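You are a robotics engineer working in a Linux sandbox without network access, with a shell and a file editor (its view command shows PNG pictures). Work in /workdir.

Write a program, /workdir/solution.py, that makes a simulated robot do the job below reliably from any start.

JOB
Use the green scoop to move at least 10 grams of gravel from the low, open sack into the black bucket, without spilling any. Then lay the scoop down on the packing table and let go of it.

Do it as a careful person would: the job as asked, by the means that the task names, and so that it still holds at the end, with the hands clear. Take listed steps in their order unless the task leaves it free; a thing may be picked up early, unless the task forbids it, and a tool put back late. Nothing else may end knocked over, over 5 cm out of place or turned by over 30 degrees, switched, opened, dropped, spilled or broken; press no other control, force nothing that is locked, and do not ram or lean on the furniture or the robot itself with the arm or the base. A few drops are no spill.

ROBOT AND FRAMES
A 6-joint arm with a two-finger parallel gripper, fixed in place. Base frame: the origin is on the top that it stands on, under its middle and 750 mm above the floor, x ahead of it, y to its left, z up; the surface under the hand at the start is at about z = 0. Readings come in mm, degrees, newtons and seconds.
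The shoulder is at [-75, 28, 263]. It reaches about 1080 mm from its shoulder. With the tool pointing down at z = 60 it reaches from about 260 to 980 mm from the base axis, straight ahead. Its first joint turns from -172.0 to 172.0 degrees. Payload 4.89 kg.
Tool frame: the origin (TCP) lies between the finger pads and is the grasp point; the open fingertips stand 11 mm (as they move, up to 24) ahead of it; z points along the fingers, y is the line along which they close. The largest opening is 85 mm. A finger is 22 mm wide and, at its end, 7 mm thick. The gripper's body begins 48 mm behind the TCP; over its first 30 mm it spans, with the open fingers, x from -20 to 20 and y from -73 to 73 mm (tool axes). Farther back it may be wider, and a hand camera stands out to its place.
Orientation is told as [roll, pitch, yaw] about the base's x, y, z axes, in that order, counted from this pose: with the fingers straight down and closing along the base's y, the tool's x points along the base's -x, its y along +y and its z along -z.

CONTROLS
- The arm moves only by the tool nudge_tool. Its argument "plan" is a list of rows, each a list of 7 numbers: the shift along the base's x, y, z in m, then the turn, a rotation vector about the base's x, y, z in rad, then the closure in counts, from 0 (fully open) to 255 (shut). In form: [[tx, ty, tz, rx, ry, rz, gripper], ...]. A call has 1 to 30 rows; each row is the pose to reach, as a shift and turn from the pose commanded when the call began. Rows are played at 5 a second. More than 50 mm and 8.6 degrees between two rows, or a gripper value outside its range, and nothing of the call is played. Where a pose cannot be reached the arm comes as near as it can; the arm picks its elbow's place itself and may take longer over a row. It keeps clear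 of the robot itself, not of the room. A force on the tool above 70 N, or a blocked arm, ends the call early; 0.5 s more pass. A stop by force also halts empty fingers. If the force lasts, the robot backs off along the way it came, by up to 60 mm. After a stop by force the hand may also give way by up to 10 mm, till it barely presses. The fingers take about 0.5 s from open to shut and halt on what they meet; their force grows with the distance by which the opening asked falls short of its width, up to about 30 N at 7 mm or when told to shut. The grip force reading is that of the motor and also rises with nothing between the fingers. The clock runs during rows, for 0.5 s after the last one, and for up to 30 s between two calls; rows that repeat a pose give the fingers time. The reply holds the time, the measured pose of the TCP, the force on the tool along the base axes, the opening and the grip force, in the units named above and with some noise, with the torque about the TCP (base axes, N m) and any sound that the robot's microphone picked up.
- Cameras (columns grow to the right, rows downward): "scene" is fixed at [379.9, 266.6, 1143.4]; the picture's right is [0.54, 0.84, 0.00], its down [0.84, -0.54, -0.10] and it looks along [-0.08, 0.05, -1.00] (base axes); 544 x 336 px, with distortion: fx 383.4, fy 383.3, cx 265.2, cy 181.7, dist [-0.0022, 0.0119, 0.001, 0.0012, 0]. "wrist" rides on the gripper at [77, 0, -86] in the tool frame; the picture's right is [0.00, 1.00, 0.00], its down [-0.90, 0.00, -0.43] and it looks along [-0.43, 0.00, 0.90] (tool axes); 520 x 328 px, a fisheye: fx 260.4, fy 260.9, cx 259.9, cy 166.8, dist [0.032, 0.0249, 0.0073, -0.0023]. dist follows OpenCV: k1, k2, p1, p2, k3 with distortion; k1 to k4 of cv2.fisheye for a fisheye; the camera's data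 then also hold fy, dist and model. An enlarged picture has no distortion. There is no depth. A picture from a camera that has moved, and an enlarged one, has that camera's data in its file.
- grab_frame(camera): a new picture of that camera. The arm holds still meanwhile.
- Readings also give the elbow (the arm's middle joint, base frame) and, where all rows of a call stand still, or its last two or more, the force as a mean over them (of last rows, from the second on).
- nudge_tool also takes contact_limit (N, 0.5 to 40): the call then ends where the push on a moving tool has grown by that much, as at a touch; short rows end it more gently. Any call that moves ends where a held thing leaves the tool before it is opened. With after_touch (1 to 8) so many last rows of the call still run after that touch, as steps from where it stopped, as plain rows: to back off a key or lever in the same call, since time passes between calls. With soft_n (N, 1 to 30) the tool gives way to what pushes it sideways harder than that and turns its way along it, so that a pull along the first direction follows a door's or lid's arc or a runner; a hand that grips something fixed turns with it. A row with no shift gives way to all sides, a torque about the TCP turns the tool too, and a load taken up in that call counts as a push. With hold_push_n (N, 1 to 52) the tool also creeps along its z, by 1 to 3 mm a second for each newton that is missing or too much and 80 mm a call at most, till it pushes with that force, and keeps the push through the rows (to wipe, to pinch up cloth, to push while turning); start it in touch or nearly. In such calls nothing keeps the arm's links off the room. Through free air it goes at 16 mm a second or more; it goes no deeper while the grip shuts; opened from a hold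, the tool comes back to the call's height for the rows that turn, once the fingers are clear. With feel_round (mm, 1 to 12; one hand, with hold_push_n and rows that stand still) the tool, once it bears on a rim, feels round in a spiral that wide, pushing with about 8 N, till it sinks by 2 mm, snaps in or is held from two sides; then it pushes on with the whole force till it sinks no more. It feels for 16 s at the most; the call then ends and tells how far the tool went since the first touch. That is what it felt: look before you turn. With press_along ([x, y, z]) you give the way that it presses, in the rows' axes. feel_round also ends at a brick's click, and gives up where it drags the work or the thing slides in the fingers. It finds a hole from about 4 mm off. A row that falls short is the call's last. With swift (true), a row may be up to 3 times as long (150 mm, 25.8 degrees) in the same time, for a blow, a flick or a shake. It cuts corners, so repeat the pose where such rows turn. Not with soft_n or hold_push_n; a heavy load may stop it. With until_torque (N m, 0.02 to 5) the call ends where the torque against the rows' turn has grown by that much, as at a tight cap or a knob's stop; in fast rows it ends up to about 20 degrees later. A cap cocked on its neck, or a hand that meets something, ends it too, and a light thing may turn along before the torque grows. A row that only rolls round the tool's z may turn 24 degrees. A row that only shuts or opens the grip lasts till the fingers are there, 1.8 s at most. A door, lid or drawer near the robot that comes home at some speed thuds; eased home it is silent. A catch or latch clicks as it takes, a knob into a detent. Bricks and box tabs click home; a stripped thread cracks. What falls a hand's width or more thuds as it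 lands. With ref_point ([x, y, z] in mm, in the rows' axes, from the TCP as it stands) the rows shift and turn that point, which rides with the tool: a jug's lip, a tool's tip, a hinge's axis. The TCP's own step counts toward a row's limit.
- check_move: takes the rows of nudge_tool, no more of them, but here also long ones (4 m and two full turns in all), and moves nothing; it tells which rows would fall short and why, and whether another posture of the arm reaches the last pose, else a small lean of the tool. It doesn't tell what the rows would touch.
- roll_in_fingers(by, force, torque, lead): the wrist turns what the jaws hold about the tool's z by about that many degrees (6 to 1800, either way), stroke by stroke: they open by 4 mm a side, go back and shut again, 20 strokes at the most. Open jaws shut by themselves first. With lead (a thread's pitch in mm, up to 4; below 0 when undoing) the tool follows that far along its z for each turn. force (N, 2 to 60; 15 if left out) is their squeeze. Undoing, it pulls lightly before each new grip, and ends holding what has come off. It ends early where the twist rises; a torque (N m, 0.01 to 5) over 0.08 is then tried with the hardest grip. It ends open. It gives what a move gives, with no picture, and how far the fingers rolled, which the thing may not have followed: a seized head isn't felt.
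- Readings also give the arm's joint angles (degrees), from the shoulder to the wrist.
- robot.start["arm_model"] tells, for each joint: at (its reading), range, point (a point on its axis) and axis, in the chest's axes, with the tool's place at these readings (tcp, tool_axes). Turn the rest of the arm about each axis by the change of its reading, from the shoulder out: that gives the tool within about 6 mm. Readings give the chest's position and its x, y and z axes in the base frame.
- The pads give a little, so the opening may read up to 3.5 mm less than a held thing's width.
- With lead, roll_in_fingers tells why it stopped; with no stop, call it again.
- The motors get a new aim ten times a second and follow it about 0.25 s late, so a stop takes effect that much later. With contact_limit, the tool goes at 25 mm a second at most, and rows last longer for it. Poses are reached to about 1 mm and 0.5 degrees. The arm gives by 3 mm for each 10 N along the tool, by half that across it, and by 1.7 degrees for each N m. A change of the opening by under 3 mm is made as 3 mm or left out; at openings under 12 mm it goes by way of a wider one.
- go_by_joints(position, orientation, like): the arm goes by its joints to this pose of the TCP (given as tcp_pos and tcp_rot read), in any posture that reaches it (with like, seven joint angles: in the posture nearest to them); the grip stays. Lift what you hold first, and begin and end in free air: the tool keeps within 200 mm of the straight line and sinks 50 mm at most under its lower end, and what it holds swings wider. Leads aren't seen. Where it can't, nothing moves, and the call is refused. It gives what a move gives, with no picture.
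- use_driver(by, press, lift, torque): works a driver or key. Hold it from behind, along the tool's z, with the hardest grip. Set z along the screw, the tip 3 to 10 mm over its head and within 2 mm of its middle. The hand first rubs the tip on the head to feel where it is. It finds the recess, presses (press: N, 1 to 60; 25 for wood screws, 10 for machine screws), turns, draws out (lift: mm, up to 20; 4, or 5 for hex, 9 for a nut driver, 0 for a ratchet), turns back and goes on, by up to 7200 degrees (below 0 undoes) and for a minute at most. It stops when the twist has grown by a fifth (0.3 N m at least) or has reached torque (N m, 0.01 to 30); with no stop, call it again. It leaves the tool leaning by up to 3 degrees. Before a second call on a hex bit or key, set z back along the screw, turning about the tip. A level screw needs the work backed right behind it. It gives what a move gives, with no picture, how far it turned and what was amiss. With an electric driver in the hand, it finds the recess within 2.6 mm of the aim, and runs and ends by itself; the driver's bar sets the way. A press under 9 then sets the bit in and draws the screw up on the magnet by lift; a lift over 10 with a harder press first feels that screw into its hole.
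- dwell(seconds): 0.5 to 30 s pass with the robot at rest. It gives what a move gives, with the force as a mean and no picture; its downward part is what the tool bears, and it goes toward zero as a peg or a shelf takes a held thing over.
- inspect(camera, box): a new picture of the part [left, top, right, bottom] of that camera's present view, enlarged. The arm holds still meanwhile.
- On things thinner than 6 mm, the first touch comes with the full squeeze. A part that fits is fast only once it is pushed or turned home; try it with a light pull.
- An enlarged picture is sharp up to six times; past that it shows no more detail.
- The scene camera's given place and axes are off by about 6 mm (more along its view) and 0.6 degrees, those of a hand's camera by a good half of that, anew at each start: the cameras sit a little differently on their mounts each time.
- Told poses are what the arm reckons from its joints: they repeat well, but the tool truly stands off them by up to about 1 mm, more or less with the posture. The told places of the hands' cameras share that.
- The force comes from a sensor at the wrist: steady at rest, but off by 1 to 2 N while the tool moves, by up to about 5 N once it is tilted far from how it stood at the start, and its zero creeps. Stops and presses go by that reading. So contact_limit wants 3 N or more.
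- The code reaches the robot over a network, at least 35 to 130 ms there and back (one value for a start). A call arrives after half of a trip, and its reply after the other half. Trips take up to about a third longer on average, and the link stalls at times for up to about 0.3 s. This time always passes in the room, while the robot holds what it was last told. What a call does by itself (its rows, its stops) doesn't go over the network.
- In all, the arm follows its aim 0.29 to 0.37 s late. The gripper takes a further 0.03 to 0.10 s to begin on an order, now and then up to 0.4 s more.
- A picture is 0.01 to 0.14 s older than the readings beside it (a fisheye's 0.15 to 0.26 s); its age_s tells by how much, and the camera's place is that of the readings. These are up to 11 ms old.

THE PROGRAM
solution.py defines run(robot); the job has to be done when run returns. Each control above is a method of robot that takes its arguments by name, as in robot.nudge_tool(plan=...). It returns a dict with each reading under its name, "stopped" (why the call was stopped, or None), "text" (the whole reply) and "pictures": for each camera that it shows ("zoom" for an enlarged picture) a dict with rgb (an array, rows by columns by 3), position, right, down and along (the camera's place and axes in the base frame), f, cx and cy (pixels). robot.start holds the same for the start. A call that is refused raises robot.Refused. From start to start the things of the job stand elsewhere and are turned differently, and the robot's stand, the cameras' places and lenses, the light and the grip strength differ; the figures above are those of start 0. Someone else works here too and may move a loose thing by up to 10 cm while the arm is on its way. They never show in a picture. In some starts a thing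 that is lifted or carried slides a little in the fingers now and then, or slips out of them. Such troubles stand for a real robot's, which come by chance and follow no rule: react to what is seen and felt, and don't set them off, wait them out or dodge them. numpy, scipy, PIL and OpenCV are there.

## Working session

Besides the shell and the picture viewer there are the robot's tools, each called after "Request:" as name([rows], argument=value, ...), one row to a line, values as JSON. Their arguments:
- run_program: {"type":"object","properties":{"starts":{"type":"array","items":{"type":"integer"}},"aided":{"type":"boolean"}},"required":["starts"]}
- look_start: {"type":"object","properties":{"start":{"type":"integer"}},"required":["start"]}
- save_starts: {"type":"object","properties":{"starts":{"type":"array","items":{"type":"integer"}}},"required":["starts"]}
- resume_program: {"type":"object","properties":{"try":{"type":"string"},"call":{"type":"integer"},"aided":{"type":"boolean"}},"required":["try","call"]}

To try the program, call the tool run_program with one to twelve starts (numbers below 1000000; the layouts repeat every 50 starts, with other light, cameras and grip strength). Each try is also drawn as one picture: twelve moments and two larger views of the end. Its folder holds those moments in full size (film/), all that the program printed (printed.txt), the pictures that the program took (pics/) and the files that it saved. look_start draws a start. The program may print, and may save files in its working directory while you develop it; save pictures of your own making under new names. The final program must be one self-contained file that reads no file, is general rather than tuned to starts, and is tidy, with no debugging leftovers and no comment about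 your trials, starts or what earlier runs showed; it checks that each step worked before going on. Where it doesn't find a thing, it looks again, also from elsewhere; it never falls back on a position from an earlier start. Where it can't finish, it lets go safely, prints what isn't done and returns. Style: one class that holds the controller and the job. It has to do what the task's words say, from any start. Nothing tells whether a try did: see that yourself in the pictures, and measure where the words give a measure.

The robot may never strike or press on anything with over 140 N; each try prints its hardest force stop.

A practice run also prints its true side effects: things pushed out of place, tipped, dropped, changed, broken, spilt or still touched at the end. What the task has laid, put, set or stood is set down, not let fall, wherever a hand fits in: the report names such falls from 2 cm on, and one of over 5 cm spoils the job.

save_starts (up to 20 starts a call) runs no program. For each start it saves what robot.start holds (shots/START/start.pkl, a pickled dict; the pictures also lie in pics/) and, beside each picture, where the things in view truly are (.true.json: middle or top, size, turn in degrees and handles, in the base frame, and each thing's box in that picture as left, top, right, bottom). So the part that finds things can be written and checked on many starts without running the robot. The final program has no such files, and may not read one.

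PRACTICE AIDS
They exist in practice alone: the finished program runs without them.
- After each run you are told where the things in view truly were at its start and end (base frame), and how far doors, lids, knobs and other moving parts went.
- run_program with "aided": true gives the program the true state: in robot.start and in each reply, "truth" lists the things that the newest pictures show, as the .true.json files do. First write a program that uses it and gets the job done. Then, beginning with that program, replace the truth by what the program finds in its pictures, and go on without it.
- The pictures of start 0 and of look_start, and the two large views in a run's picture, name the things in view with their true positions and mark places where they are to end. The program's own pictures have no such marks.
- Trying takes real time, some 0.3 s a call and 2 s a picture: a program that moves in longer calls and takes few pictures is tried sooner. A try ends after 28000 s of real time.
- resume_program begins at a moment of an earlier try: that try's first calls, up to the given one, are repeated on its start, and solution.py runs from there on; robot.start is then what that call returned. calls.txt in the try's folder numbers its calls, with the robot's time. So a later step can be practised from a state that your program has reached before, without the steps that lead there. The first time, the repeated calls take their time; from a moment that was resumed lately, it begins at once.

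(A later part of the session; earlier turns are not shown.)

View /workdir/runs/022_start35/film.png

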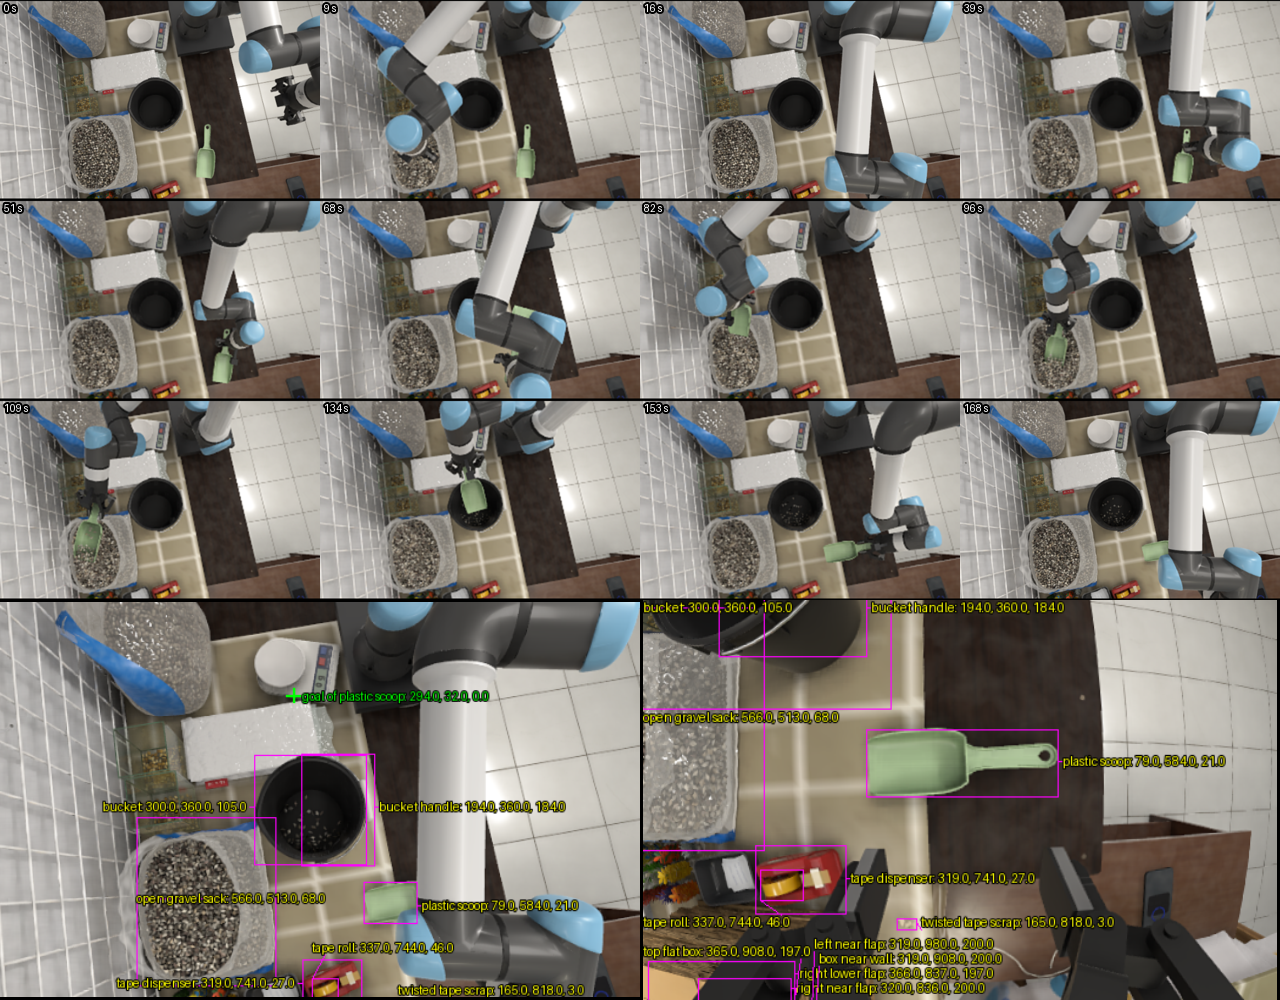

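Request:
run_program(starts=[54,65,74,76,124,115], aided=true)

```text
start 54: the program ran to its end; ended at 210 s after 121 calls; force stops 0; side effects: none; picture: runs/023_start54/film.png
truly, at the start (base frame, mm): plastic scoop middle [27.0, 443.0, 21.0], turned 68.0 degrees; open gravel sack middle [566.0, 413.0, 68.0], turned -90.0 degrees; bucket middle [267.0, 291.0, 105.0], turned 171.0 degrees; packing table top top [294.0, -68.0, 0.0], turned -90.0 degrees; small glass tank middle [640.0, 63.0, 83.0], turned -91.0 degrees; small glass tank middle [628.0, 178.0, 83.0], turned -90.0 degrees; polythene bag middle [410.0, 36.0, 35.0]; polythene bag middle [404.0, 36.0, 32.0]; sewn gravel sack middle [586.0, -219.0, 195.0], turned -97.0 degrees; polythene bag middle [406.0, 40.0, 28.0]; polythene bag pack middle [407.0, 40.0, 20.0], turned -91.0 degrees; sack collar middle [659.0, 414.0, 166.0], its own corners [[567.0, 566.0, 131.0], [566.0, 264.0, 131.0], [694.0, 332.0, 226.0], [692.0, 513.0, 211.0]], 18% lying open; polythene bag pack middle [387.0, 53.0, 7.0], turned -91.0 degrees
truly, at the end (base frame, mm): plastic scoop middle [125.0, 497.0, 21.0], turned 1.0 degrees; open gravel sack middle [566.0, 413.0, 68.0], turned -90.0 degrees; bucket middle [267.0, 291.0, 105.0], turned 171.0 degrees; packing table top top [294.0, -68.0, 0.0], turned -90.0 degrees; bucket handle middle [283.0, 396.0, 184.0], turned to 93.0 degrees (shut 93.0, open -93.0); right near flap middle [320.0, 736.0, 200.0], turned to 0.1 degrees (shut 90.0, open 0.0); right lower flap middle [366.0, 737.0, 197.0], turned to 0.0 degrees (shut 90.0, open 0.0); box near wall middle [319.0, 808.0, 200.0], turned to -0.0 degrees (shut 0.0, open 90.0); tape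 roll middle [337.0, 644.0, 46.0], turned to -0.0 degrees (shut 0.0, open 360.0); twisted tape scrap middle [165.0, 718.0, 3.0], turned -112.0 degrees; tape dispenser middle [319.0, 641.0, 27.0], turned -79.0 degrees; flat cardboard box middle [423.0, 805.0, 192.0], turned -91.0 degrees; flat cardboard box middle [420.0, 808.0, 186.0], turned -89.0 degrees; flat cardboard box middle [418.0, 808.0, 179.0], turned -90.0 degrees; flat cardboard box middle [415.0, 804.0, 167.0], turned -90.0 degrees; flat cardboard box middle [417.0, 807.0, 173.0], turned -89.0 degrees
truly, parts that move: bucket handle turns from 93 (shut) to -93 (open) degrees: 93 at the start, 93 to 93 on the way, 93 at the end; right near flap turns from 90 (shut) to 0 (open) degrees: 0.1 at the start, 0.1 to 0.1 on the way, 0.1 at the end; right lower flap turns from 90 (shut) to 0 (open) degrees: 0 at the start, 0 to 0 on the way, 0 at the end; tape roll turns from 0 (shut) to 360 (open) degrees: -0 at the start, -0 to -0 on the way, -0 at the end; right upper flap turns from 90 (shut) to 0 (open) degrees: 0.4 at the start, 0.4 to 0.4 on the way, 0.4 at the end; right far flap turns from 90 (shut) to 0 (open) degrees: 0 at the start, 0 to 0 on the way, 0 at the end; box near wall turns from 0 (shut) to 90 (open) degrees: -0 at the start, -0 to -0 on the way, -0 at the end; box upper wall turns from 0 (shut) to 90 (open) degrees: 0 at the start, 0 to 0 on the way, 0 at the end
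loads ['20.7'] digs 3 delivered 72.0

start 65: the program ran to its end; ended at 135 s after 84 calls; force stops 0; side effects: none; picture: runs/023_start65/film.png
truly, at the start (base frame, mm): plastic scoop middle [60.0, 425.0, 21.0], turned 53.0 degrees; open gravel sack middle [566.0, 463.0, 68.0], turned -90.0 degrees; bucket middle [300.0, 310.0, 105.0], turned -90.0 degrees; packing table top top [294.0, -18.0, 0.0], turned -90.0 degrees; bucket handle middle [194.0, 310.0, 184.0], turned to 93.0 degrees (shut 93.0, open -93.0); sack collar middle [659.0, 464.0, 166.0], its own corners [[567.0, 616.0, 131.0], [566.0, 314.0, 131.0], [694.0, 382.0, 226.0], [692.0, 563.0, 211.0]], 18% lying open; right lower flap middle [366.0, 787.0, 197.0], turned to 0.0 degrees (shut 90.0, open 0.0); right upper flap middle [482.0, 788.0, 200.0], turned to 0.4 degrees (shut 90.0, open 0.0); right near flap middle [320.0, 786.0, 200.0], turned to 0.1 degrees (shut 90.0, open 0.0); right far flap middle [528.0, 788.0, 197.0], turned to 0.0 degrees (shut 90.0, open 0.0)
truly, at the end (base frame, mm): plastic scoop middle [80.0, 442.0, 21.0], turned 2.0 degrees; open gravel sack middle [566.0, 463.0, 68.0], turned -90.0 degrees; bucket middle [300.0, 310.0, 105.0], turned -90.0 degrees; packing table top top [294.0, -18.0, 0.0], turned -90.0 degrees; bucket handle middle [194.0, 310.0, 184.0], turned to 93.0 degrees (shut 93.0, open -93.0); right near flap middle [320.0, 786.0, 200.0], turned to 0.1 degrees (shut 90.0, open 0.0); right lower flap middle [366.0, 787.0, 197.0], turned to 0.0 degrees (shut 90.0, open 0.0); tape roll middle [337.0, 694.0, 46.0], turned to -0.0 degrees (shut 0.0, open 360.0); twisted tape scrap middle [165.0, 768.0, 3.0], turned -112.0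 degrees; tape dispenser middle [319.0, 691.0, 27.0], turned -79.0 degrees; box near wall middle [319.0, 858.0, 200.0], turned to -0.0 degrees (shut 0.0, open 90.0)
truly, parts that move: bucket handle turns from 93 (shut) to -93 (open) degrees: 93 at the start, 93 to 93 on the way, 93 at the end; right lower flap turns from 90 (shut) to 0 (open) degrees: 0 at the start, 0 to 0 on the way, 0 at the end; right upper flap turns from 90 (shut) to 0 (open) degrees: 0.4 at the start, 0.4 to 0.4 on the way, 0.4 at the end; right near flap turns from 90 (shut) to 0 (open) degrees: 0.1 at the start, 0.1 to 0.1 on the way, 0.1 at the end; right far flap turns from 90 (shut) to 0 (open) degrees: 0 at the start, 0 to 0 on the way, 0 at the end; tape roll turns from 0 (shut) to 360 (open) degrees: -0 at the start, -0 to -0 on the way, -0 at the end; box near wall turns from 0 (shut) to 90 (open) degrees: -0 at the start, -0 to -0 on the way, -0 at the end; on/off key slides from 0 (shut) to 2 (open) mm: -0 at the start, -0 to -0 on the way, -0 at the end
JOINTS dig [ 19.1  19.5 110.  142.8  73.3 129.3] [19.6, 19.4, 0.0, 108.9, 139.6, 75.5, 129.5]
loads ['58.1'] digs 1 delivered 114.0

start 74: the program ran to its end; ended at 141 s after 92 calls; force stops 0; side effects: none; picture: runs/023_start74/film.png
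truly, at the start (base frame, mm): plastic scoop middle [70.0, 532.0, 21.0], turned 43.0 degrees; open gravel sack middle [566.0, 413.0, 68.0], turned -90.0 degrees; bucket middle [300.0, 260.0, 105.0], turned -90.0 degrees; packing table top top [294.0, -68.0, 0.0], turned -90.0 degrees; right lower flap middle [366.0, 737.0, 197.0], turned to 0.0 degrees (shut 90.0, open 0.0); right near flap middle [320.0, 736.0, 200.0], turned to 0.1 degrees (shut 90.0, open 0.0); right upper flap middle [482.0, 738.0, 200.0], turned to 0.4 degrees (shut 90.0, open 0.0); right far flap middle [528.0, 738.0, 197.0], turned to 0.0 degrees (shut 90.0, open 0.0); box near wall middle [319.0, 808.0, 200.0], turned to -0.0 degrees (shut 0.0, open 90.0); flat cardboard box middle [423.0, 805.0, 192.0], turned -91.0 degrees; bucket handle middle [194.0, 260.0, 184.0], turned to 93.0 degrees (shut 93.0, open -93.0); flat cardboard box middle [420.0, 808.0, 186.0], turned -89.0 degrees; flat cardboard box middle [418.0, 808.0, 179.0], turned -90.0 degrees; tape roll middle [337.0, 644.0, 46.0], turned to -0.0 degrees (shut 0.0, open 360.0); flat cardboard box middle [417.0, 807.0, 173.0], turned -89.0 degrees; box upper wall middle [481.0, 809.0, 200.0], turned to 0.0 degrees (shut 0.0, open 90.0)
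truly, at the end (base frame, mm): plastic scoop middle [77.0, 504.0, 21.0], turned 1.0 degrees; open gravel sack middle [566.0, 413.0, 68.0], turned -90.0 degrees; bucket middle [300.0, 260.0, 105.0], turned -90.0 degrees; packing table top top [294.0, -68.0, 0.0], turned -90.0 degrees; right near flap middle [320.0, 736.0, 200.0], turned to 0.1 degrees (shut 90.0, open 0.0); bucket handle middle [194.0, 260.0, 184.0], turned to 93.0 degrees (shut 93.0, open -93.0); right lower flap middle [366.0, 737.0, 197.0], turned to 0.0 degrees (shut 90.0, open 0.0); box near wall middle [319.0, 808.0, 200.0], turned to -0.0 degrees (shut 0.0, open 90.0); twisted tape scrap middle [165.0, 718.0, 3.0], turned -112.0 degrees; tape roll middle [337.0, 644.0, 46.0], turned to -0.0 degrees (shut 0.0, open 360.0); tape dispenser middle [319.0, 641.0, 27.0], turned -79.0 degrees; top flat box middle [365.0, 808.0, 197.0], turned -89.0 degrees; left near flap middle [319.0, 880.0, 200.0], turned to 0.1 degrees (shut 90.0, open 0.0); flat cardboard box middle [423.0, 805.0, 192.0], turned -91.0 degrees; flat cardboard box middle [420.0, 808.0, 186.0], turned -89.0 degrees; flat cardboard box middle [418.0, 808.0, 179.0], turned -90.0 degrees
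truly, parts that move: right lower flap turns from 90 (shut) to 0 (open) degrees: 0 at the start, 0 to 0 on the way, 0 at the end; right near flap turns from 90 (shut) to 0 (open) degrees: 0.1 at the start, 0.1 to 0.1 on the way, 0.1 at the end; right upper flap turns from 90 (shut) to 0 (open) degrees: 0.4 at the start, 0.4 to 0.4 on the way, 0.4 at the end; right far flap turns from 90 (shut) to 0 (open) degrees: 0 at the start, 0 to 0 on the way, 0 at the end; box near wall turns from 0 (shut) to 90 (open) degrees: -0 at the start, -0 to -0 on the way, -0 at the end; bucket handle turns from 93 (shut) to -93 (open) degrees: 93 at the start, 93 to 93 on the way, 93 at the end; tape roll turns from 0 (shut) to 360 (open) degrees: -0 at the start, -0 to -0 on the way, -0 at the end; box upper wall turns from 0 (shut) to 90 (open) degrees: 0 at the start, 0 to 0 on the way, 0 at the end
loads ['30.1'] digs 1 delivered 72.0

start 76: the program ran to its end; ended at 149 s after 95 calls; force stops 0; side effects: none; picture: runs/023_start76/film.png
truly, at the start (base frame, mm): plastic scoop middle [59.0, 393.0, 21.0], turned 83.0 degrees; open gravel sack middle [566.0, 513.0, 68.0], turned -90.0 degrees; bucket middle [244.0, 383.0, 105.0], turned -179.0 degrees; packing table top top [294.0, 32.0, 0.0], turned -90.0 degrees; sack collar middle [659.0, 514.0, 166.0], its own corners [[567.0, 666.0, 131.0], [566.0, 364.0, 131.0], [694.0, 432.0, 226.0], [692.0, 613.0, 211.0]], 18% lying open; bucket handle middle [243.0, 489.0, 184.0], turned to 93.0 degrees (shut 93.0, open -93.0); small glass tank middle [628.0, 278.0, 83.0], turned -90.0 degrees; small glass tank middle [640.0, 163.0, 83.0], turned -91.0 degrees; polythene bag middle [410.0, 136.0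, 35.0]; polythene bag middle [404.0, 136.0, 32.0]; polythene bag middle [406.0, 140.0, 28.0]; polythene bag pack middle [407.0, 140.0, 20.0], turned -91.0 degrees; polythene bag pack middle [387.0, 153.0, 7.0], turned -91.0 degrees
truly, at the end (base frame, mm): plastic scoop middle [81.0, 523.0, 21.0], turned 4.0 degrees; open gravel sack middle [566.0, 513.0, 68.0], turned -90.0 degrees; bucket middle [244.0, 383.0, 105.0], turned -179.0 degrees; packing table top top [294.0, 32.0, 0.0], turned -90.0 degrees; bucket handle middle [243.0, 489.0, 184.0], turned to 93.0 degrees (shut 93.0, open -93.0); right near flap middle [320.0, 836.0, 200.0], turned to 0.1 degrees (shut 90.0, open 0.0); right lower flap middle [366.0, 837.0, 197.0], turned to 0.0 degrees (shut 90.0, open 0.0); twisted tape scrap middle [165.0, 818.0, 3.0], turned -112.0 degrees; tape roll middle [337.0, 744.0, 46.0], turned to -0.0 degrees (shut 0.0, open 360.0); tape dispenser middle [319.0, 741.0, 27.0], turned -79.0 degrees; box near wall middle [319.0, 908.0, 200.0], turned to -0.0 degrees (shut 0.0, open 90.0)
truly, parts that move: bucket handle turns from 93 (shut) to -93 (open) degrees: 93 at the start, 93 to 93 on the way, 93 at the end; right upper flap turns from 90 (shut) to 0 (open) degrees: 0.4 at the start, 0.4 to 0.4 on the way, 0.4 at the end; right lower flap turns from 90 (shut) to 0 (open) degrees: 0 at the start, 0 to 0 on the way, 0 at the end; right near flap turns from 90 (shut) to 0 (open) degrees: 0.1 at the start, 0.1 to 0.1 on the way, 0.1 at the end; right far flap turns from 90 (shut) to 0 (open) degrees: 0 at the start, 0 to 0 on the way, 0 at the end; on/off key slides from 0 (shut) to 2 (open) mm: -0 at the start, -0 to -0 on the way, -0 at the end; tare key slides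 from 0 (shut) to 2 (open) mm: -0 at the start, -0 to -0 on the way, -0 at the end; tape roll turns from 0 (shut) to 360 (open) degrees: -0 at the start, -0 to -0 on the way, -0 at the end
loads ['40.6'] digs 1 delivered 97.5

start 124: the program ran to its end; ended at 147 s after 92 calls; force stops 0; side effects: none; picture: runs/023_start124/film.png
truly, at the start (base frame, mm): plastic scoop middle [70.0, 532.0, 21.0], turned 43.0 degrees; open gravel sack middle [566.0, 413.0, 68.0], turned -90.0 degrees; bucket middle [300.0, 260.0, 105.0], turned -90.0 degrees; packing table top top [294.0, -68.0, 0.0], turned -90.0 degrees; small glass tank middle [628.0, 178.0, 83.0], turned -90.0 degrees; small glass tank middle [640.0, 63.0, 83.0], turned -91.0 degrees; sack collar middle [659.0, 414.0, 166.0], its own corners [[567.0, 566.0, 131.0], [566.0, 264.0, 131.0], [694.0, 332.0, 226.0], [692.0, 513.0, 211.0]], 18% lying open; polythene bag middle [410.0, 36.0, 35.0]; polythene bag middle [404.0, 36.0, 32.0]; polythene bag middle [406.0, 40.0, 28.0]; polythene bag pack middle [407.0, 40.0, 20.0], turned -91.0 degrees; polythene bag pack middle [387.0, 53.0, 7.0], turned -91.0 degrees; bucket handle middle [194.0, 260.0, 184.0], turned to 93.0 degrees (shut 93.0, open -93.0)
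truly, at the end (base frame, mm): plastic scoop middle [82.0, 442.0, 21.0], turned 1.0 degrees; open gravel sack middle [566.0, 413.0, 68.0], turned -90.0 degrees; bucket middle [300.0, 260.0, 105.0], turned -90.0 degrees; packing table top top [294.0, -68.0, 0.0], turned -90.0 degrees; bucket handle middle [194.0, 260.0, 184.0], turned to 93.0 degrees (shut 93.0, open -93.0); right near flap middle [320.0, 736.0, 200.0], turned to 0.1 degrees (shut 90.0, open 0.0); right lower flap middle [366.0, 737.0, 197.0], turned to 0.0 degrees (shut 90.0, open 0.0); twisted tape scrap middle [165.0, 718.0, 3.0], turned -112.0 degrees; tape roll middle [337.0, 644.0, 46.0], turned to -0.0 degrees (shut 0.0, open 360.0); box near wall middle [319.0, 808.0, 200.0], turned to -0.0 degrees (shut 0.0, open 90.0); tape dispenser middle [319.0, 641.0, 27.0], turned -79.0 degrees
truly, parts that move: bucket handle turns from 93 (shut) to -93 (open) degrees: 93 at the start, 93 to 93 on the way, 93 at the end; right upper flap turns from 90 (shut) to 0 (open) degrees: 0.4 at the start, 0.4 to 0.4 on the way, 0.4 at the end; right lower flap turns from 90 (shut) to 0 (open) degrees: 0 at the start, 0 to 0 on the way, 0 at the end; right near flap turns from 90 (shut) to 0 (open) degrees: 0.1 at the start, 0.1 to 0.1 on the way, 0.1 at the end; right far flap turns from 90 (shut) to 0 (open) degrees: 0 at the start, 0 to 0 on the way, 0 at the end; box near wall turns from 0 (shut) to 90 (open) degrees: -0 at the start, -0 to -0 on the way, -0 at the end; left near flap turns from 90 (shut) to 0 (open) degrees: 0.1 at the start, 0.1 to 0.1 on the way, 0.1 at the end; tape roll turns from 0 (shut) to 360 (open) degrees: -0 at the start, -0 to -0 on the way, -0 at the end
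loads ['42.4'] digs 1 delivered 82.5

start 115: the program ran to its end; ended at 144 s after 92 calls; force stops 0; side effects: none; picture: runs/023_start115/film.png
truly, at the start (base frame, mm): plastic scoop middle [60.0, 425.0, 21.0], turned 53.0 degrees; open gravel sack middle [566.0, 463.0, 68.0], turned -90.0 degrees; bucket middle [300.0, 310.0, 105.0], turned -90.0 degrees; packing table top top [294.0, -18.0, 0.0], turned -90.0 degrees; bucket handle middle [194.0, 310.0, 184.0], turned to 93.0 degrees (shut 93.0, open -93.0); right near flap middle [320.0, 786.0, 200.0], turned to 0.1 degrees (shut 90.0, open 0.0); right lower flap middle [366.0, 787.0, 197.0], turned to 0.0 degrees (shut 90.0, open 0.0); right upper flap middle [482.0, 788.0, 200.0], turned to 0.4 degrees (shut 90.0, open 0.0); tape roll middle [337.0, 694.0, 46.0], turned to -0.0 degrees (shut 0.0, open 360.0); box near wall middle [319.0, 858.0, 200.0], turned to -0.0 degrees (shut 0.0, open 90.0); tape dispenser middle [319.0, 691.0, 27.0], turned -79.0 degrees; right far flap middle [528.0, 788.0, 197.0], turned to 0.0 degrees (shut 90.0, open 0.0); top flat box middle [365.0, 858.0, 197.0], turned -89.0 degrees; sack collar middle [659.0, 464.0, 166.0], its own corners [[567.0, 616.0, 131.0], [566.0, 314.0, 131.0], [694.0, 382.0, 226.0], [692.0, 563.0, 211.0]], 18% lying open; flat cardboard box middle [423.0, 855.0, 192.0], turned -91.0 degrees; flat cardboard box middle [420.0, 858.0, 186.0], turned -89.0 degrees
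truly, at the end (base frame, mm): plastic scoop middle [87.0, 447.0, 21.0], turned 2.0 degrees; open gravel sack middle [566.0, 463.0, 68.0], turned -90.0 degrees; bucket middle [300.0, 310.0, 105.0], turned -90.0 degrees; packing table top top [294.0, -18.0, 0.0], turned -90.0 degrees; bucket handle middle [194.0, 310.0, 184.0], turned to 93.0 degrees (shut 93.0, open -93.0); right near flap middle [320.0, 786.0, 200.0], turned to 0.1 degrees (shut 90.0, open 0.0); right lower flap middle [366.0, 787.0, 197.0], turned to 0.0 degrees (shut 90.0, open 0.0); tape roll middle [337.0, 694.0, 46.0], turned to -0.0 degrees (shut 0.0, open 360.0); tape dispenser middle [319.0, 691.0, 27.0], turned -79.0 degrees; twisted tape scrap middle [165.0, 768.0, 3.0], turned -112.0 degrees; box near wall middle [319.0, 858.0, 200.0], turned to -0.0 degrees (shut 0.0, open 90.0)
truly, parts that move: bucket handle turns from 93 (shut) to -93 (open) degrees: 93 at the start, 93 to 93 on the way, 93 at the end; right near flap turns from 90 (shut) to 0 (open) degrees: 0.1 at the start, 0.1 to 0.1 on the way, 0.1 at the end; right lower flap turns from 90 (shut) to 0 (open) degrees: 0 at the start, 0 to 0 on the way, 0 at the end; right upper flap turns from 90 (shut) to 0 (open) degrees: 0.4 at the start, 0.4 to 0.4 on the way, 0.4 at the end; tape roll turns from 0 (shut) to 360 (open) degrees: -0 at the start, -0 to -0 on the way, -0 at the end; box near wall turns from 0 (shut) to 90 (open) degrees: -0 at the start, -0 to -0 on the way, -0 at the end; right far flap turns from 90 (shut) to 0 (open) degrees: 0 at the start, 0 to 0 on the way, 0 at the end; on/off key slides from 0 (shut) to 2 (open) mm: -0 at the start, -0 to -0 on the way, -0 at the end
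loads ['39.5'] digs 1 delivered 91.5
```

```bash
cd /workdir; grep -v "^  play" runs/023_start54/trace.txt | cut -c1-230 | head -90
```

```text
bucket 1 True 0.53 [280. 300. 208.]
bucket 2 True 0.48 [268. 288. 208.]
DONE survey 10.0 () None load 0.0 delivered 0.0 lean 0.0 scoop None {'centre': array([582.2, 414.7, 119. ]), 'back': np.float64(1.1058093635286523), 'half': array([ 99.7, 153.2])}
scoop 5 [ 34.5 447.1  68.3] ([27.0, 443.0, 21.0], 68.0, 0)
scoop 6 [ 26.2 443.   68.2] ([27.0, 443.0, 21.0], 68.0, 0)
bucket 6 False 0.26 [268. 288. 208.]
bucket 7 True 0.54 [268. 288. 208.]
scoop 8 [ 30.1 444.4  68. ] ([27.0, 443.0, 21.0], 68.0, 0)
scoop 9 [ 94.8 489.6  71.3] ([104.0, 496.0, 21.0], 71.0, 0)
scoop 10 [106.4 498.9  71.1] ([104.0, 496.0, 21.0], 71.0, 0)
scoop 11 [106.2 499.8  71.1] ([104.0, 496.0, 21.0], 71.0, 0)
scoop 12 [106.4 500.9  71.5] ([104.0, 496.0, 21.0], 71.0, 0)
track 14 take_scoop [-46.   0.  34.] -0.0 q 0.91 lip [118.6 627.2 375. ] pitch 0.0 c [ 99.  502.8 394.5] ([101.0, 499.0, 393.0], 79.0, 1)
DONE take_scoop 56.7 () None load 0.0 delivered 0.0 lean -0.0 scoop [106.4 500.9  71.5] 
track 15 fill_scoop [-46.   0.  34.] -0.0 q 0.91 lip [501.6 689.4 298. ] pitch 0.0 c [450.5 574.2 317.5] ([451.0, 571.0, 316.0], 64.0, 1)
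gravel 15 True
bucket 15 False 0.01 [268. 288. 208.]
track 16 dig [-46.   0.  34.] -0.0 q 0.71 lip [551.8 346.1 181. ] pitch 25.0 c [508.9 249.2 251.9] ([509.0, 246.0, 253.0], 64.0, 24)
track 17 dig [-45.9   0.   26.5] 44.8 q 0.81 lip [606.4 469.4 114.6] pitch 12.8 c [558.4 361.  161.6] ([556.0, 355.0, 162.0], 65.0, 12)
track 18 dig [-46.7   0.   29.4] 34.5 q 0.74 lip [609.8 477.1 101.9] pitch 23.7 c [566.3 378.8 170.5] ([564.0, 373.0, 175.0], 65.0, 24)
track 19 dig [-46.4   0.   28.4] 37.4 q 0.76 lip [602.4 460.4 117.9] pitch 28.9 c [561.6 368.1 195.9] ([560.0, 363.0, 198.0], 65.0, 29)
track 20 dig [-46.4   0.   28.4] 37.4 q 0.77 lip [600.4 455.8 174. ] pitch 18.0 c [554.3 351.8 231.5] ([552.0, 346.0, 233.0], 66.0, 18)
DONE dig 91.0 (np.float64(66.10580936352865), 44) None load 0.0 delivered 0.0 lean 37.4 scoop [106.4 500.9  71.5] 
track 21 fill_scoop [-46.5   0.   26.4] 45.1 q 0.83 lip [588.3 428.6 263.1] pitch 7.7 c [538.8 316.8 299.3] ([536.0, 310.0, 300.0], 65.0, 6)
track 22 dig [-46.5   0.   26.4] 45.1 q 0.57 lip [551.8 346.1 181. ] pitch 42.0 c [519.1 272.4 279.8] ([518.0, 267.0, 284.0], 65.0, 41)
track 23 dig [-46.2   0.   26.3] 43.0 q 0.79 lip [597.4 449.1 100.3] pitch 28.0 c [556.1 355.8 176.7] ([554.0, 350.0, 179.0], 65.0, 27)
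track 24 dig [-46.5   0.   29. ] 37.6 q 0.78 lip [606.2 468.8  84. ] pitch 28.6 c [565.2 376.3 161.5] ([563.0, 369.0, 167.0], 66.0, 29)
track 25 dig [-46.    0.   26.8] 45.2 q 0.81 lip [598.9 452.5 108.1] pitch 33.6 c [560.8 366.4 194.1] ([559.0, 361.0, 198.0], 66.0, 33)
track 26 dig [-46.    0.   26.8] 45.2 q 0.82 lip [600.4 455.8 174. ] pitch 18.0 c [554.3 351.8 231.5] ([552.0, 346.0, 233.0], 66.0, 18)
DONE dig 116.5 (np.float64(66.10580936352865), 50) None load 7.7 delivered 0.0 lean 45.2 scoop [106.4 500.9  71.5] 
track 27 fill_scoop [-46.    0.   26.8] 45.2 q 0.83 lip [590.3 433.  284. ] pitch 0.0 c [539.2 317.8 303.5] ([537.0, 311.0, 303.0], 66.0, 0)
track 28 dig [-46.    0.   26.8] 45.2 q 0.73 lip [551.8 346.1 181. ] pitch 42.0 c [519.1 272.4 279.8] ([518.0, 268.0, 284.0], 66.0, 42)
track 29 dig [-46.    0.   26.8] 45.2 q 0.79 lip [597.6 449.6  90.5] pitch 30.2 c [557.5 359.  170.8] ([555.0, 351.0, 173.0], 66.0, 31)
track 30 dig [-46.    0.   26.8] 45.2 q 0.8 lip [602.4 460.4  70. ] pitch 34.0 c [564.5 374.8 156.6] ([562.0, 367.0, 163.0], 66.0, 34)
track 31 dig [-46.    0.   26.8] 45.2 q 0.77 lip [604.4 465.  124. ] pitch 26.0 c [562.  369.2 196.8] ([560.0, 363.0, 199.0], 66.0, 27)
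track 32 dig [-46.    0.   26.8] 45.2 q 0.82 lip [600.4 455.8 174. ] pitch 18.0 c [554.3 351.8 231.5] ([552.0, 346.0, 232.0], 66.0, 18)
DONE dig 142.5 (np.float64(66.10580936352865), 54) None load 11.4 delivered 0.0 lean 45.2 scoop [106.4 500.9  71.5] 
track 33 fill_scoop [-46.    0.   26.8] 45.2 q 0.82 lip [590.3 433.  284. ] pitch 0.0 c [539.2 317.8 303.5] ([536.0, 311.0, 302.0], 66.0, 0)
DONE fill_scoop 146.2 () True load 20.7 delivered 0.0 lean 45.2 scoop [106.4 500.9  71.5] 
track 34 hover_over_bucket [-46.    0.   26.8] 45.2 q 0.62 lip [272.8 243.3 290. ] pitch -0.0 c [259.4 368.5 309.5] ([259.0, 374.0, 309.0], -84.0, 0)
track 35 hover_over_bucket [-46.    0.   26.8] 45.2 q 0.72 lip [272.8 243.3 236. ] pitch 12.0 c [260.1 361.8 281.3] ([260.0, 367.0, 282.0], -84.0, 12)
bucket 35 True 0.36 [265. 288. 208.]
DONE hover_over_bucket 164.3 () (np.float64(-83.89419063647135), -22) load 20.7 delivered 0.0 lean 45.2 scoop [106.4 500.9  71.5] 
track 36 pour [-46.    0.   26.8] 45.2 q 0.73 lip [265. 288. 180.] pitch 60.0 c [260.1 333.9 298.9] ([260.0, 336.0, 304.0], -84.0, 60)
track 37 pour [-46.    0.   26.8] 45.2 q 0.77 lip [267.7 263.1 226. ] pitch 32.0 c [257.4 359.1 309.3] ([257.0, 364.0, 312.0], -84.0, 32)
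DONE pour 182.9 () -83.89419063647135 load 0.0 delivered 0.0 lean 45.2 scoop [106.4 500.9  71.5] 
DONE check_bucket 186.5 (np.float64(-83.89419063647135),) None load 0.0 delivered 72.0 lean 45.2 scoop [106.4 500.9  71.5] 
track 40 lay_down [-46.    0.   26.8] 45.2 q 0.67 lip [384.2 210.  312.2] pitch 20.2 c [337.1 317.1 362.9] ([336.0, 322.0, 365.0], -72.0, 40)
track 41 lay_down [-46.    0.   26.8] 45.2 q 0.84 lip [256.6 500.4 278.2] pitch 4.0 c [132.3 498.  306.4] ([126.0, 497.0, 307.0], 1.0, 4)
bucket 41 True 0.49 [265. 288. 208.]
track 42 lay_down [-46.    0.   26.8] 45.2 q 0.79 lip [256.6 500.4  67. ] pitch 4.0 c [132.3 498.   95.2] ([127.0, 497.0, 95.0], 1.0, 4)
track 43 lay_down [-46.4   0.   25.3] 42.7 q 0.88 lip [256.2 500.3  -0.9] pitch 1.5 c [130.8 497.9  21.8] ([125.0, 497.0, 21.0], 1.0, 0)
scoop 44 [123.9 496.1   0.9] ([125.0, 497.0, 21.0], 1.0, 0)
DONE lay_down 209.6 () None load 0.0 delivered 72.0 lean 0.0 scoop [123.9 496.1   0.9] 
```

```bash
cd /workdir; for r in 018_start4 020_start15 021_start24 021_start26; do echo == $r; cut -c1-220 runs/$r/printed.txt; grep "^DONE take_scoop\|^DONE pour\|^DONE fill" runs/$r/trace.txt | cut -c1-60; done; awk 'length>120{print FILENAME": "FNR": "length}' dev/core.py; python3 -m pyflakes dev/core.py 2>&1 | head
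```

```text
== 018_start4
STOP take_scoop out of reach 27.4 [8.9, 403.5, 344.8] [-0.1, 0.1, -111.6] [0.2, 0.2, -0.1] [-0.02, 0.02, -0.04] 61.9 0.0
Trouble: a move ended early (out of reach).
STOP take_scoop stopped in row 5: the arm was blocked; the commanded pose is now the measured one 50.5 [68.8, 398.1, 34.4] [0.0, 0.0, -101.0] [0.2, -0.1, 0.9] [0.02, 0.03, 0.01] 61.9 0.1
LOST lay_down stopped in row 16: the held thing left the tool; the commanded pose is now the measured one 171.2 [116.3, 407.7, 91.7] [0.1, -0.2, -83.5] [0.4, -0.2, 0.2] [0.04, 0.04, 0.0] 0.0 29.1
Trouble: the scoop has left the fingers.
loads ['33.7'] digs 1 delivered 73.5
DONE take_scoop 86.0 () None load 0.0 delivered 0.0 lean 15.
DONE fill_scoop 121.8 () True load 33.7 delivered 0.0 lean 4
DONE pour 149.5 () 96.27510912628108 load 0.0 delivered 0.0 
DONE take_scoop 202.7 () None load 0.0 delivered 73.5 lean 6
== 020_start15
LOST fill_scoop stopped in row 25: the held thing left the tool; the commanded pose is now the measured one 53.5 [125.4, 484.2, 362.5] [0.0, 28.5, 60.7] [-0.4, -0.6, 0.5] [0.1, -0.09, 0.02] 0.0 27.2
HEARD fill_scoop 53.5 ['heard: thud']
Trouble: the scoop has left the fingers.
loads ['26.0'] digs 1 delivered 75.0
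DONE take_scoop 47.7 () None load 0.0 delivered 0.0 lean 32.
DONE take_scoop 76.5 () None load 0.0 delivered 0.0 lean 50.
DONE fill_scoop 113.9 () True load 26.0 delivered 0.0 lean 5
DONE pour 138.4 () 102.29894893472866 load 0.0 delivered 0.0
== 021_start24
LOST lay_down stopped in row 13: the held thing left the tool; the commanded pose is now the measured one 123.3 [21.1, 489.5, 55.3] [-0.2, 52.0, -178.6] [-1.2, 2.7, 5.3] [-0.28, 0.48, -0.27] 0.0 34.8
Trouble: the scoop has left the fingers.
LOST lay_down stopped in row 6: the held thing left the tool; the commanded pose is now the measured one 163.6 [27.4, 494.3, 316.3] [-0.1, 51.0, -179.7] [-1.6, 2.6, 4.9] [-0.26, 0.38, -0.28] 0.0 29.4
HEARD lay_down 163.6 ['heard: thud']
Trouble: the scoop has left the fingers.
LOST take_scoop stopped in row 5: the held thing left the tool; the commanded pose is now the measured one 188.2 [5.2, 497.8, 196.7] [-0.1, 24.8, -176.7] [-1.5, 1.2, 1.6] [-0.18, -0.11, -0.08] 0.0 29.7
Trouble: the scoop has left the fingers.
loads ['61.1'] digs 1 delivered 93.0
DONE take_scoop 36.0 () None load 0.0 delivered 0.0 lean 27.
DONE fill_scoop 78.2 () True load 61.1 delivered 0.0 lean 51
DONE pour 102.5 () 106.64611153083746 load 0.0 delivered 0.0
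DONE take_scoop 161.0 () None load 0.0 delivered 93.0 lean 5
DONE take_scoop 215.6 () None load 0.0 delivered 93.0 lean 2
== 021_start26
LOST take_scoop stopped in row 14: the held thing left the tool; the commanded pose is now the measured one 38.5 [52.9, 470.3, 392.7] [-0.2, 10.0, -94.6] [-0.1, 0.1, -1.7] [0.01, -0.05, 0.01] 0.9 5.0
HEARD take_scoop 38.5 ['heard: thud']
Trouble: the scoop has left the fingers.
loads ['59.7'] digs 1 delivered 112.5
DONE take_scoop 70.3 () None load 0.0 delivered 0.0 lean 25.
DONE fill_scoop 103.8 () True load 59.7 delivered 0.0 lean 5
DONE pour 127.5 () 114.62802811891837 load 0.0 delivered 0.0
dev/core.py: 470: 121
dev/core.py: 472: 126
dev/core.py: 853: 122
dev/core.py: 1030: 123
dev/core.py: 1077: 123
dev/core.py: 1106: 121
python3.13: No module named pyflakes
```

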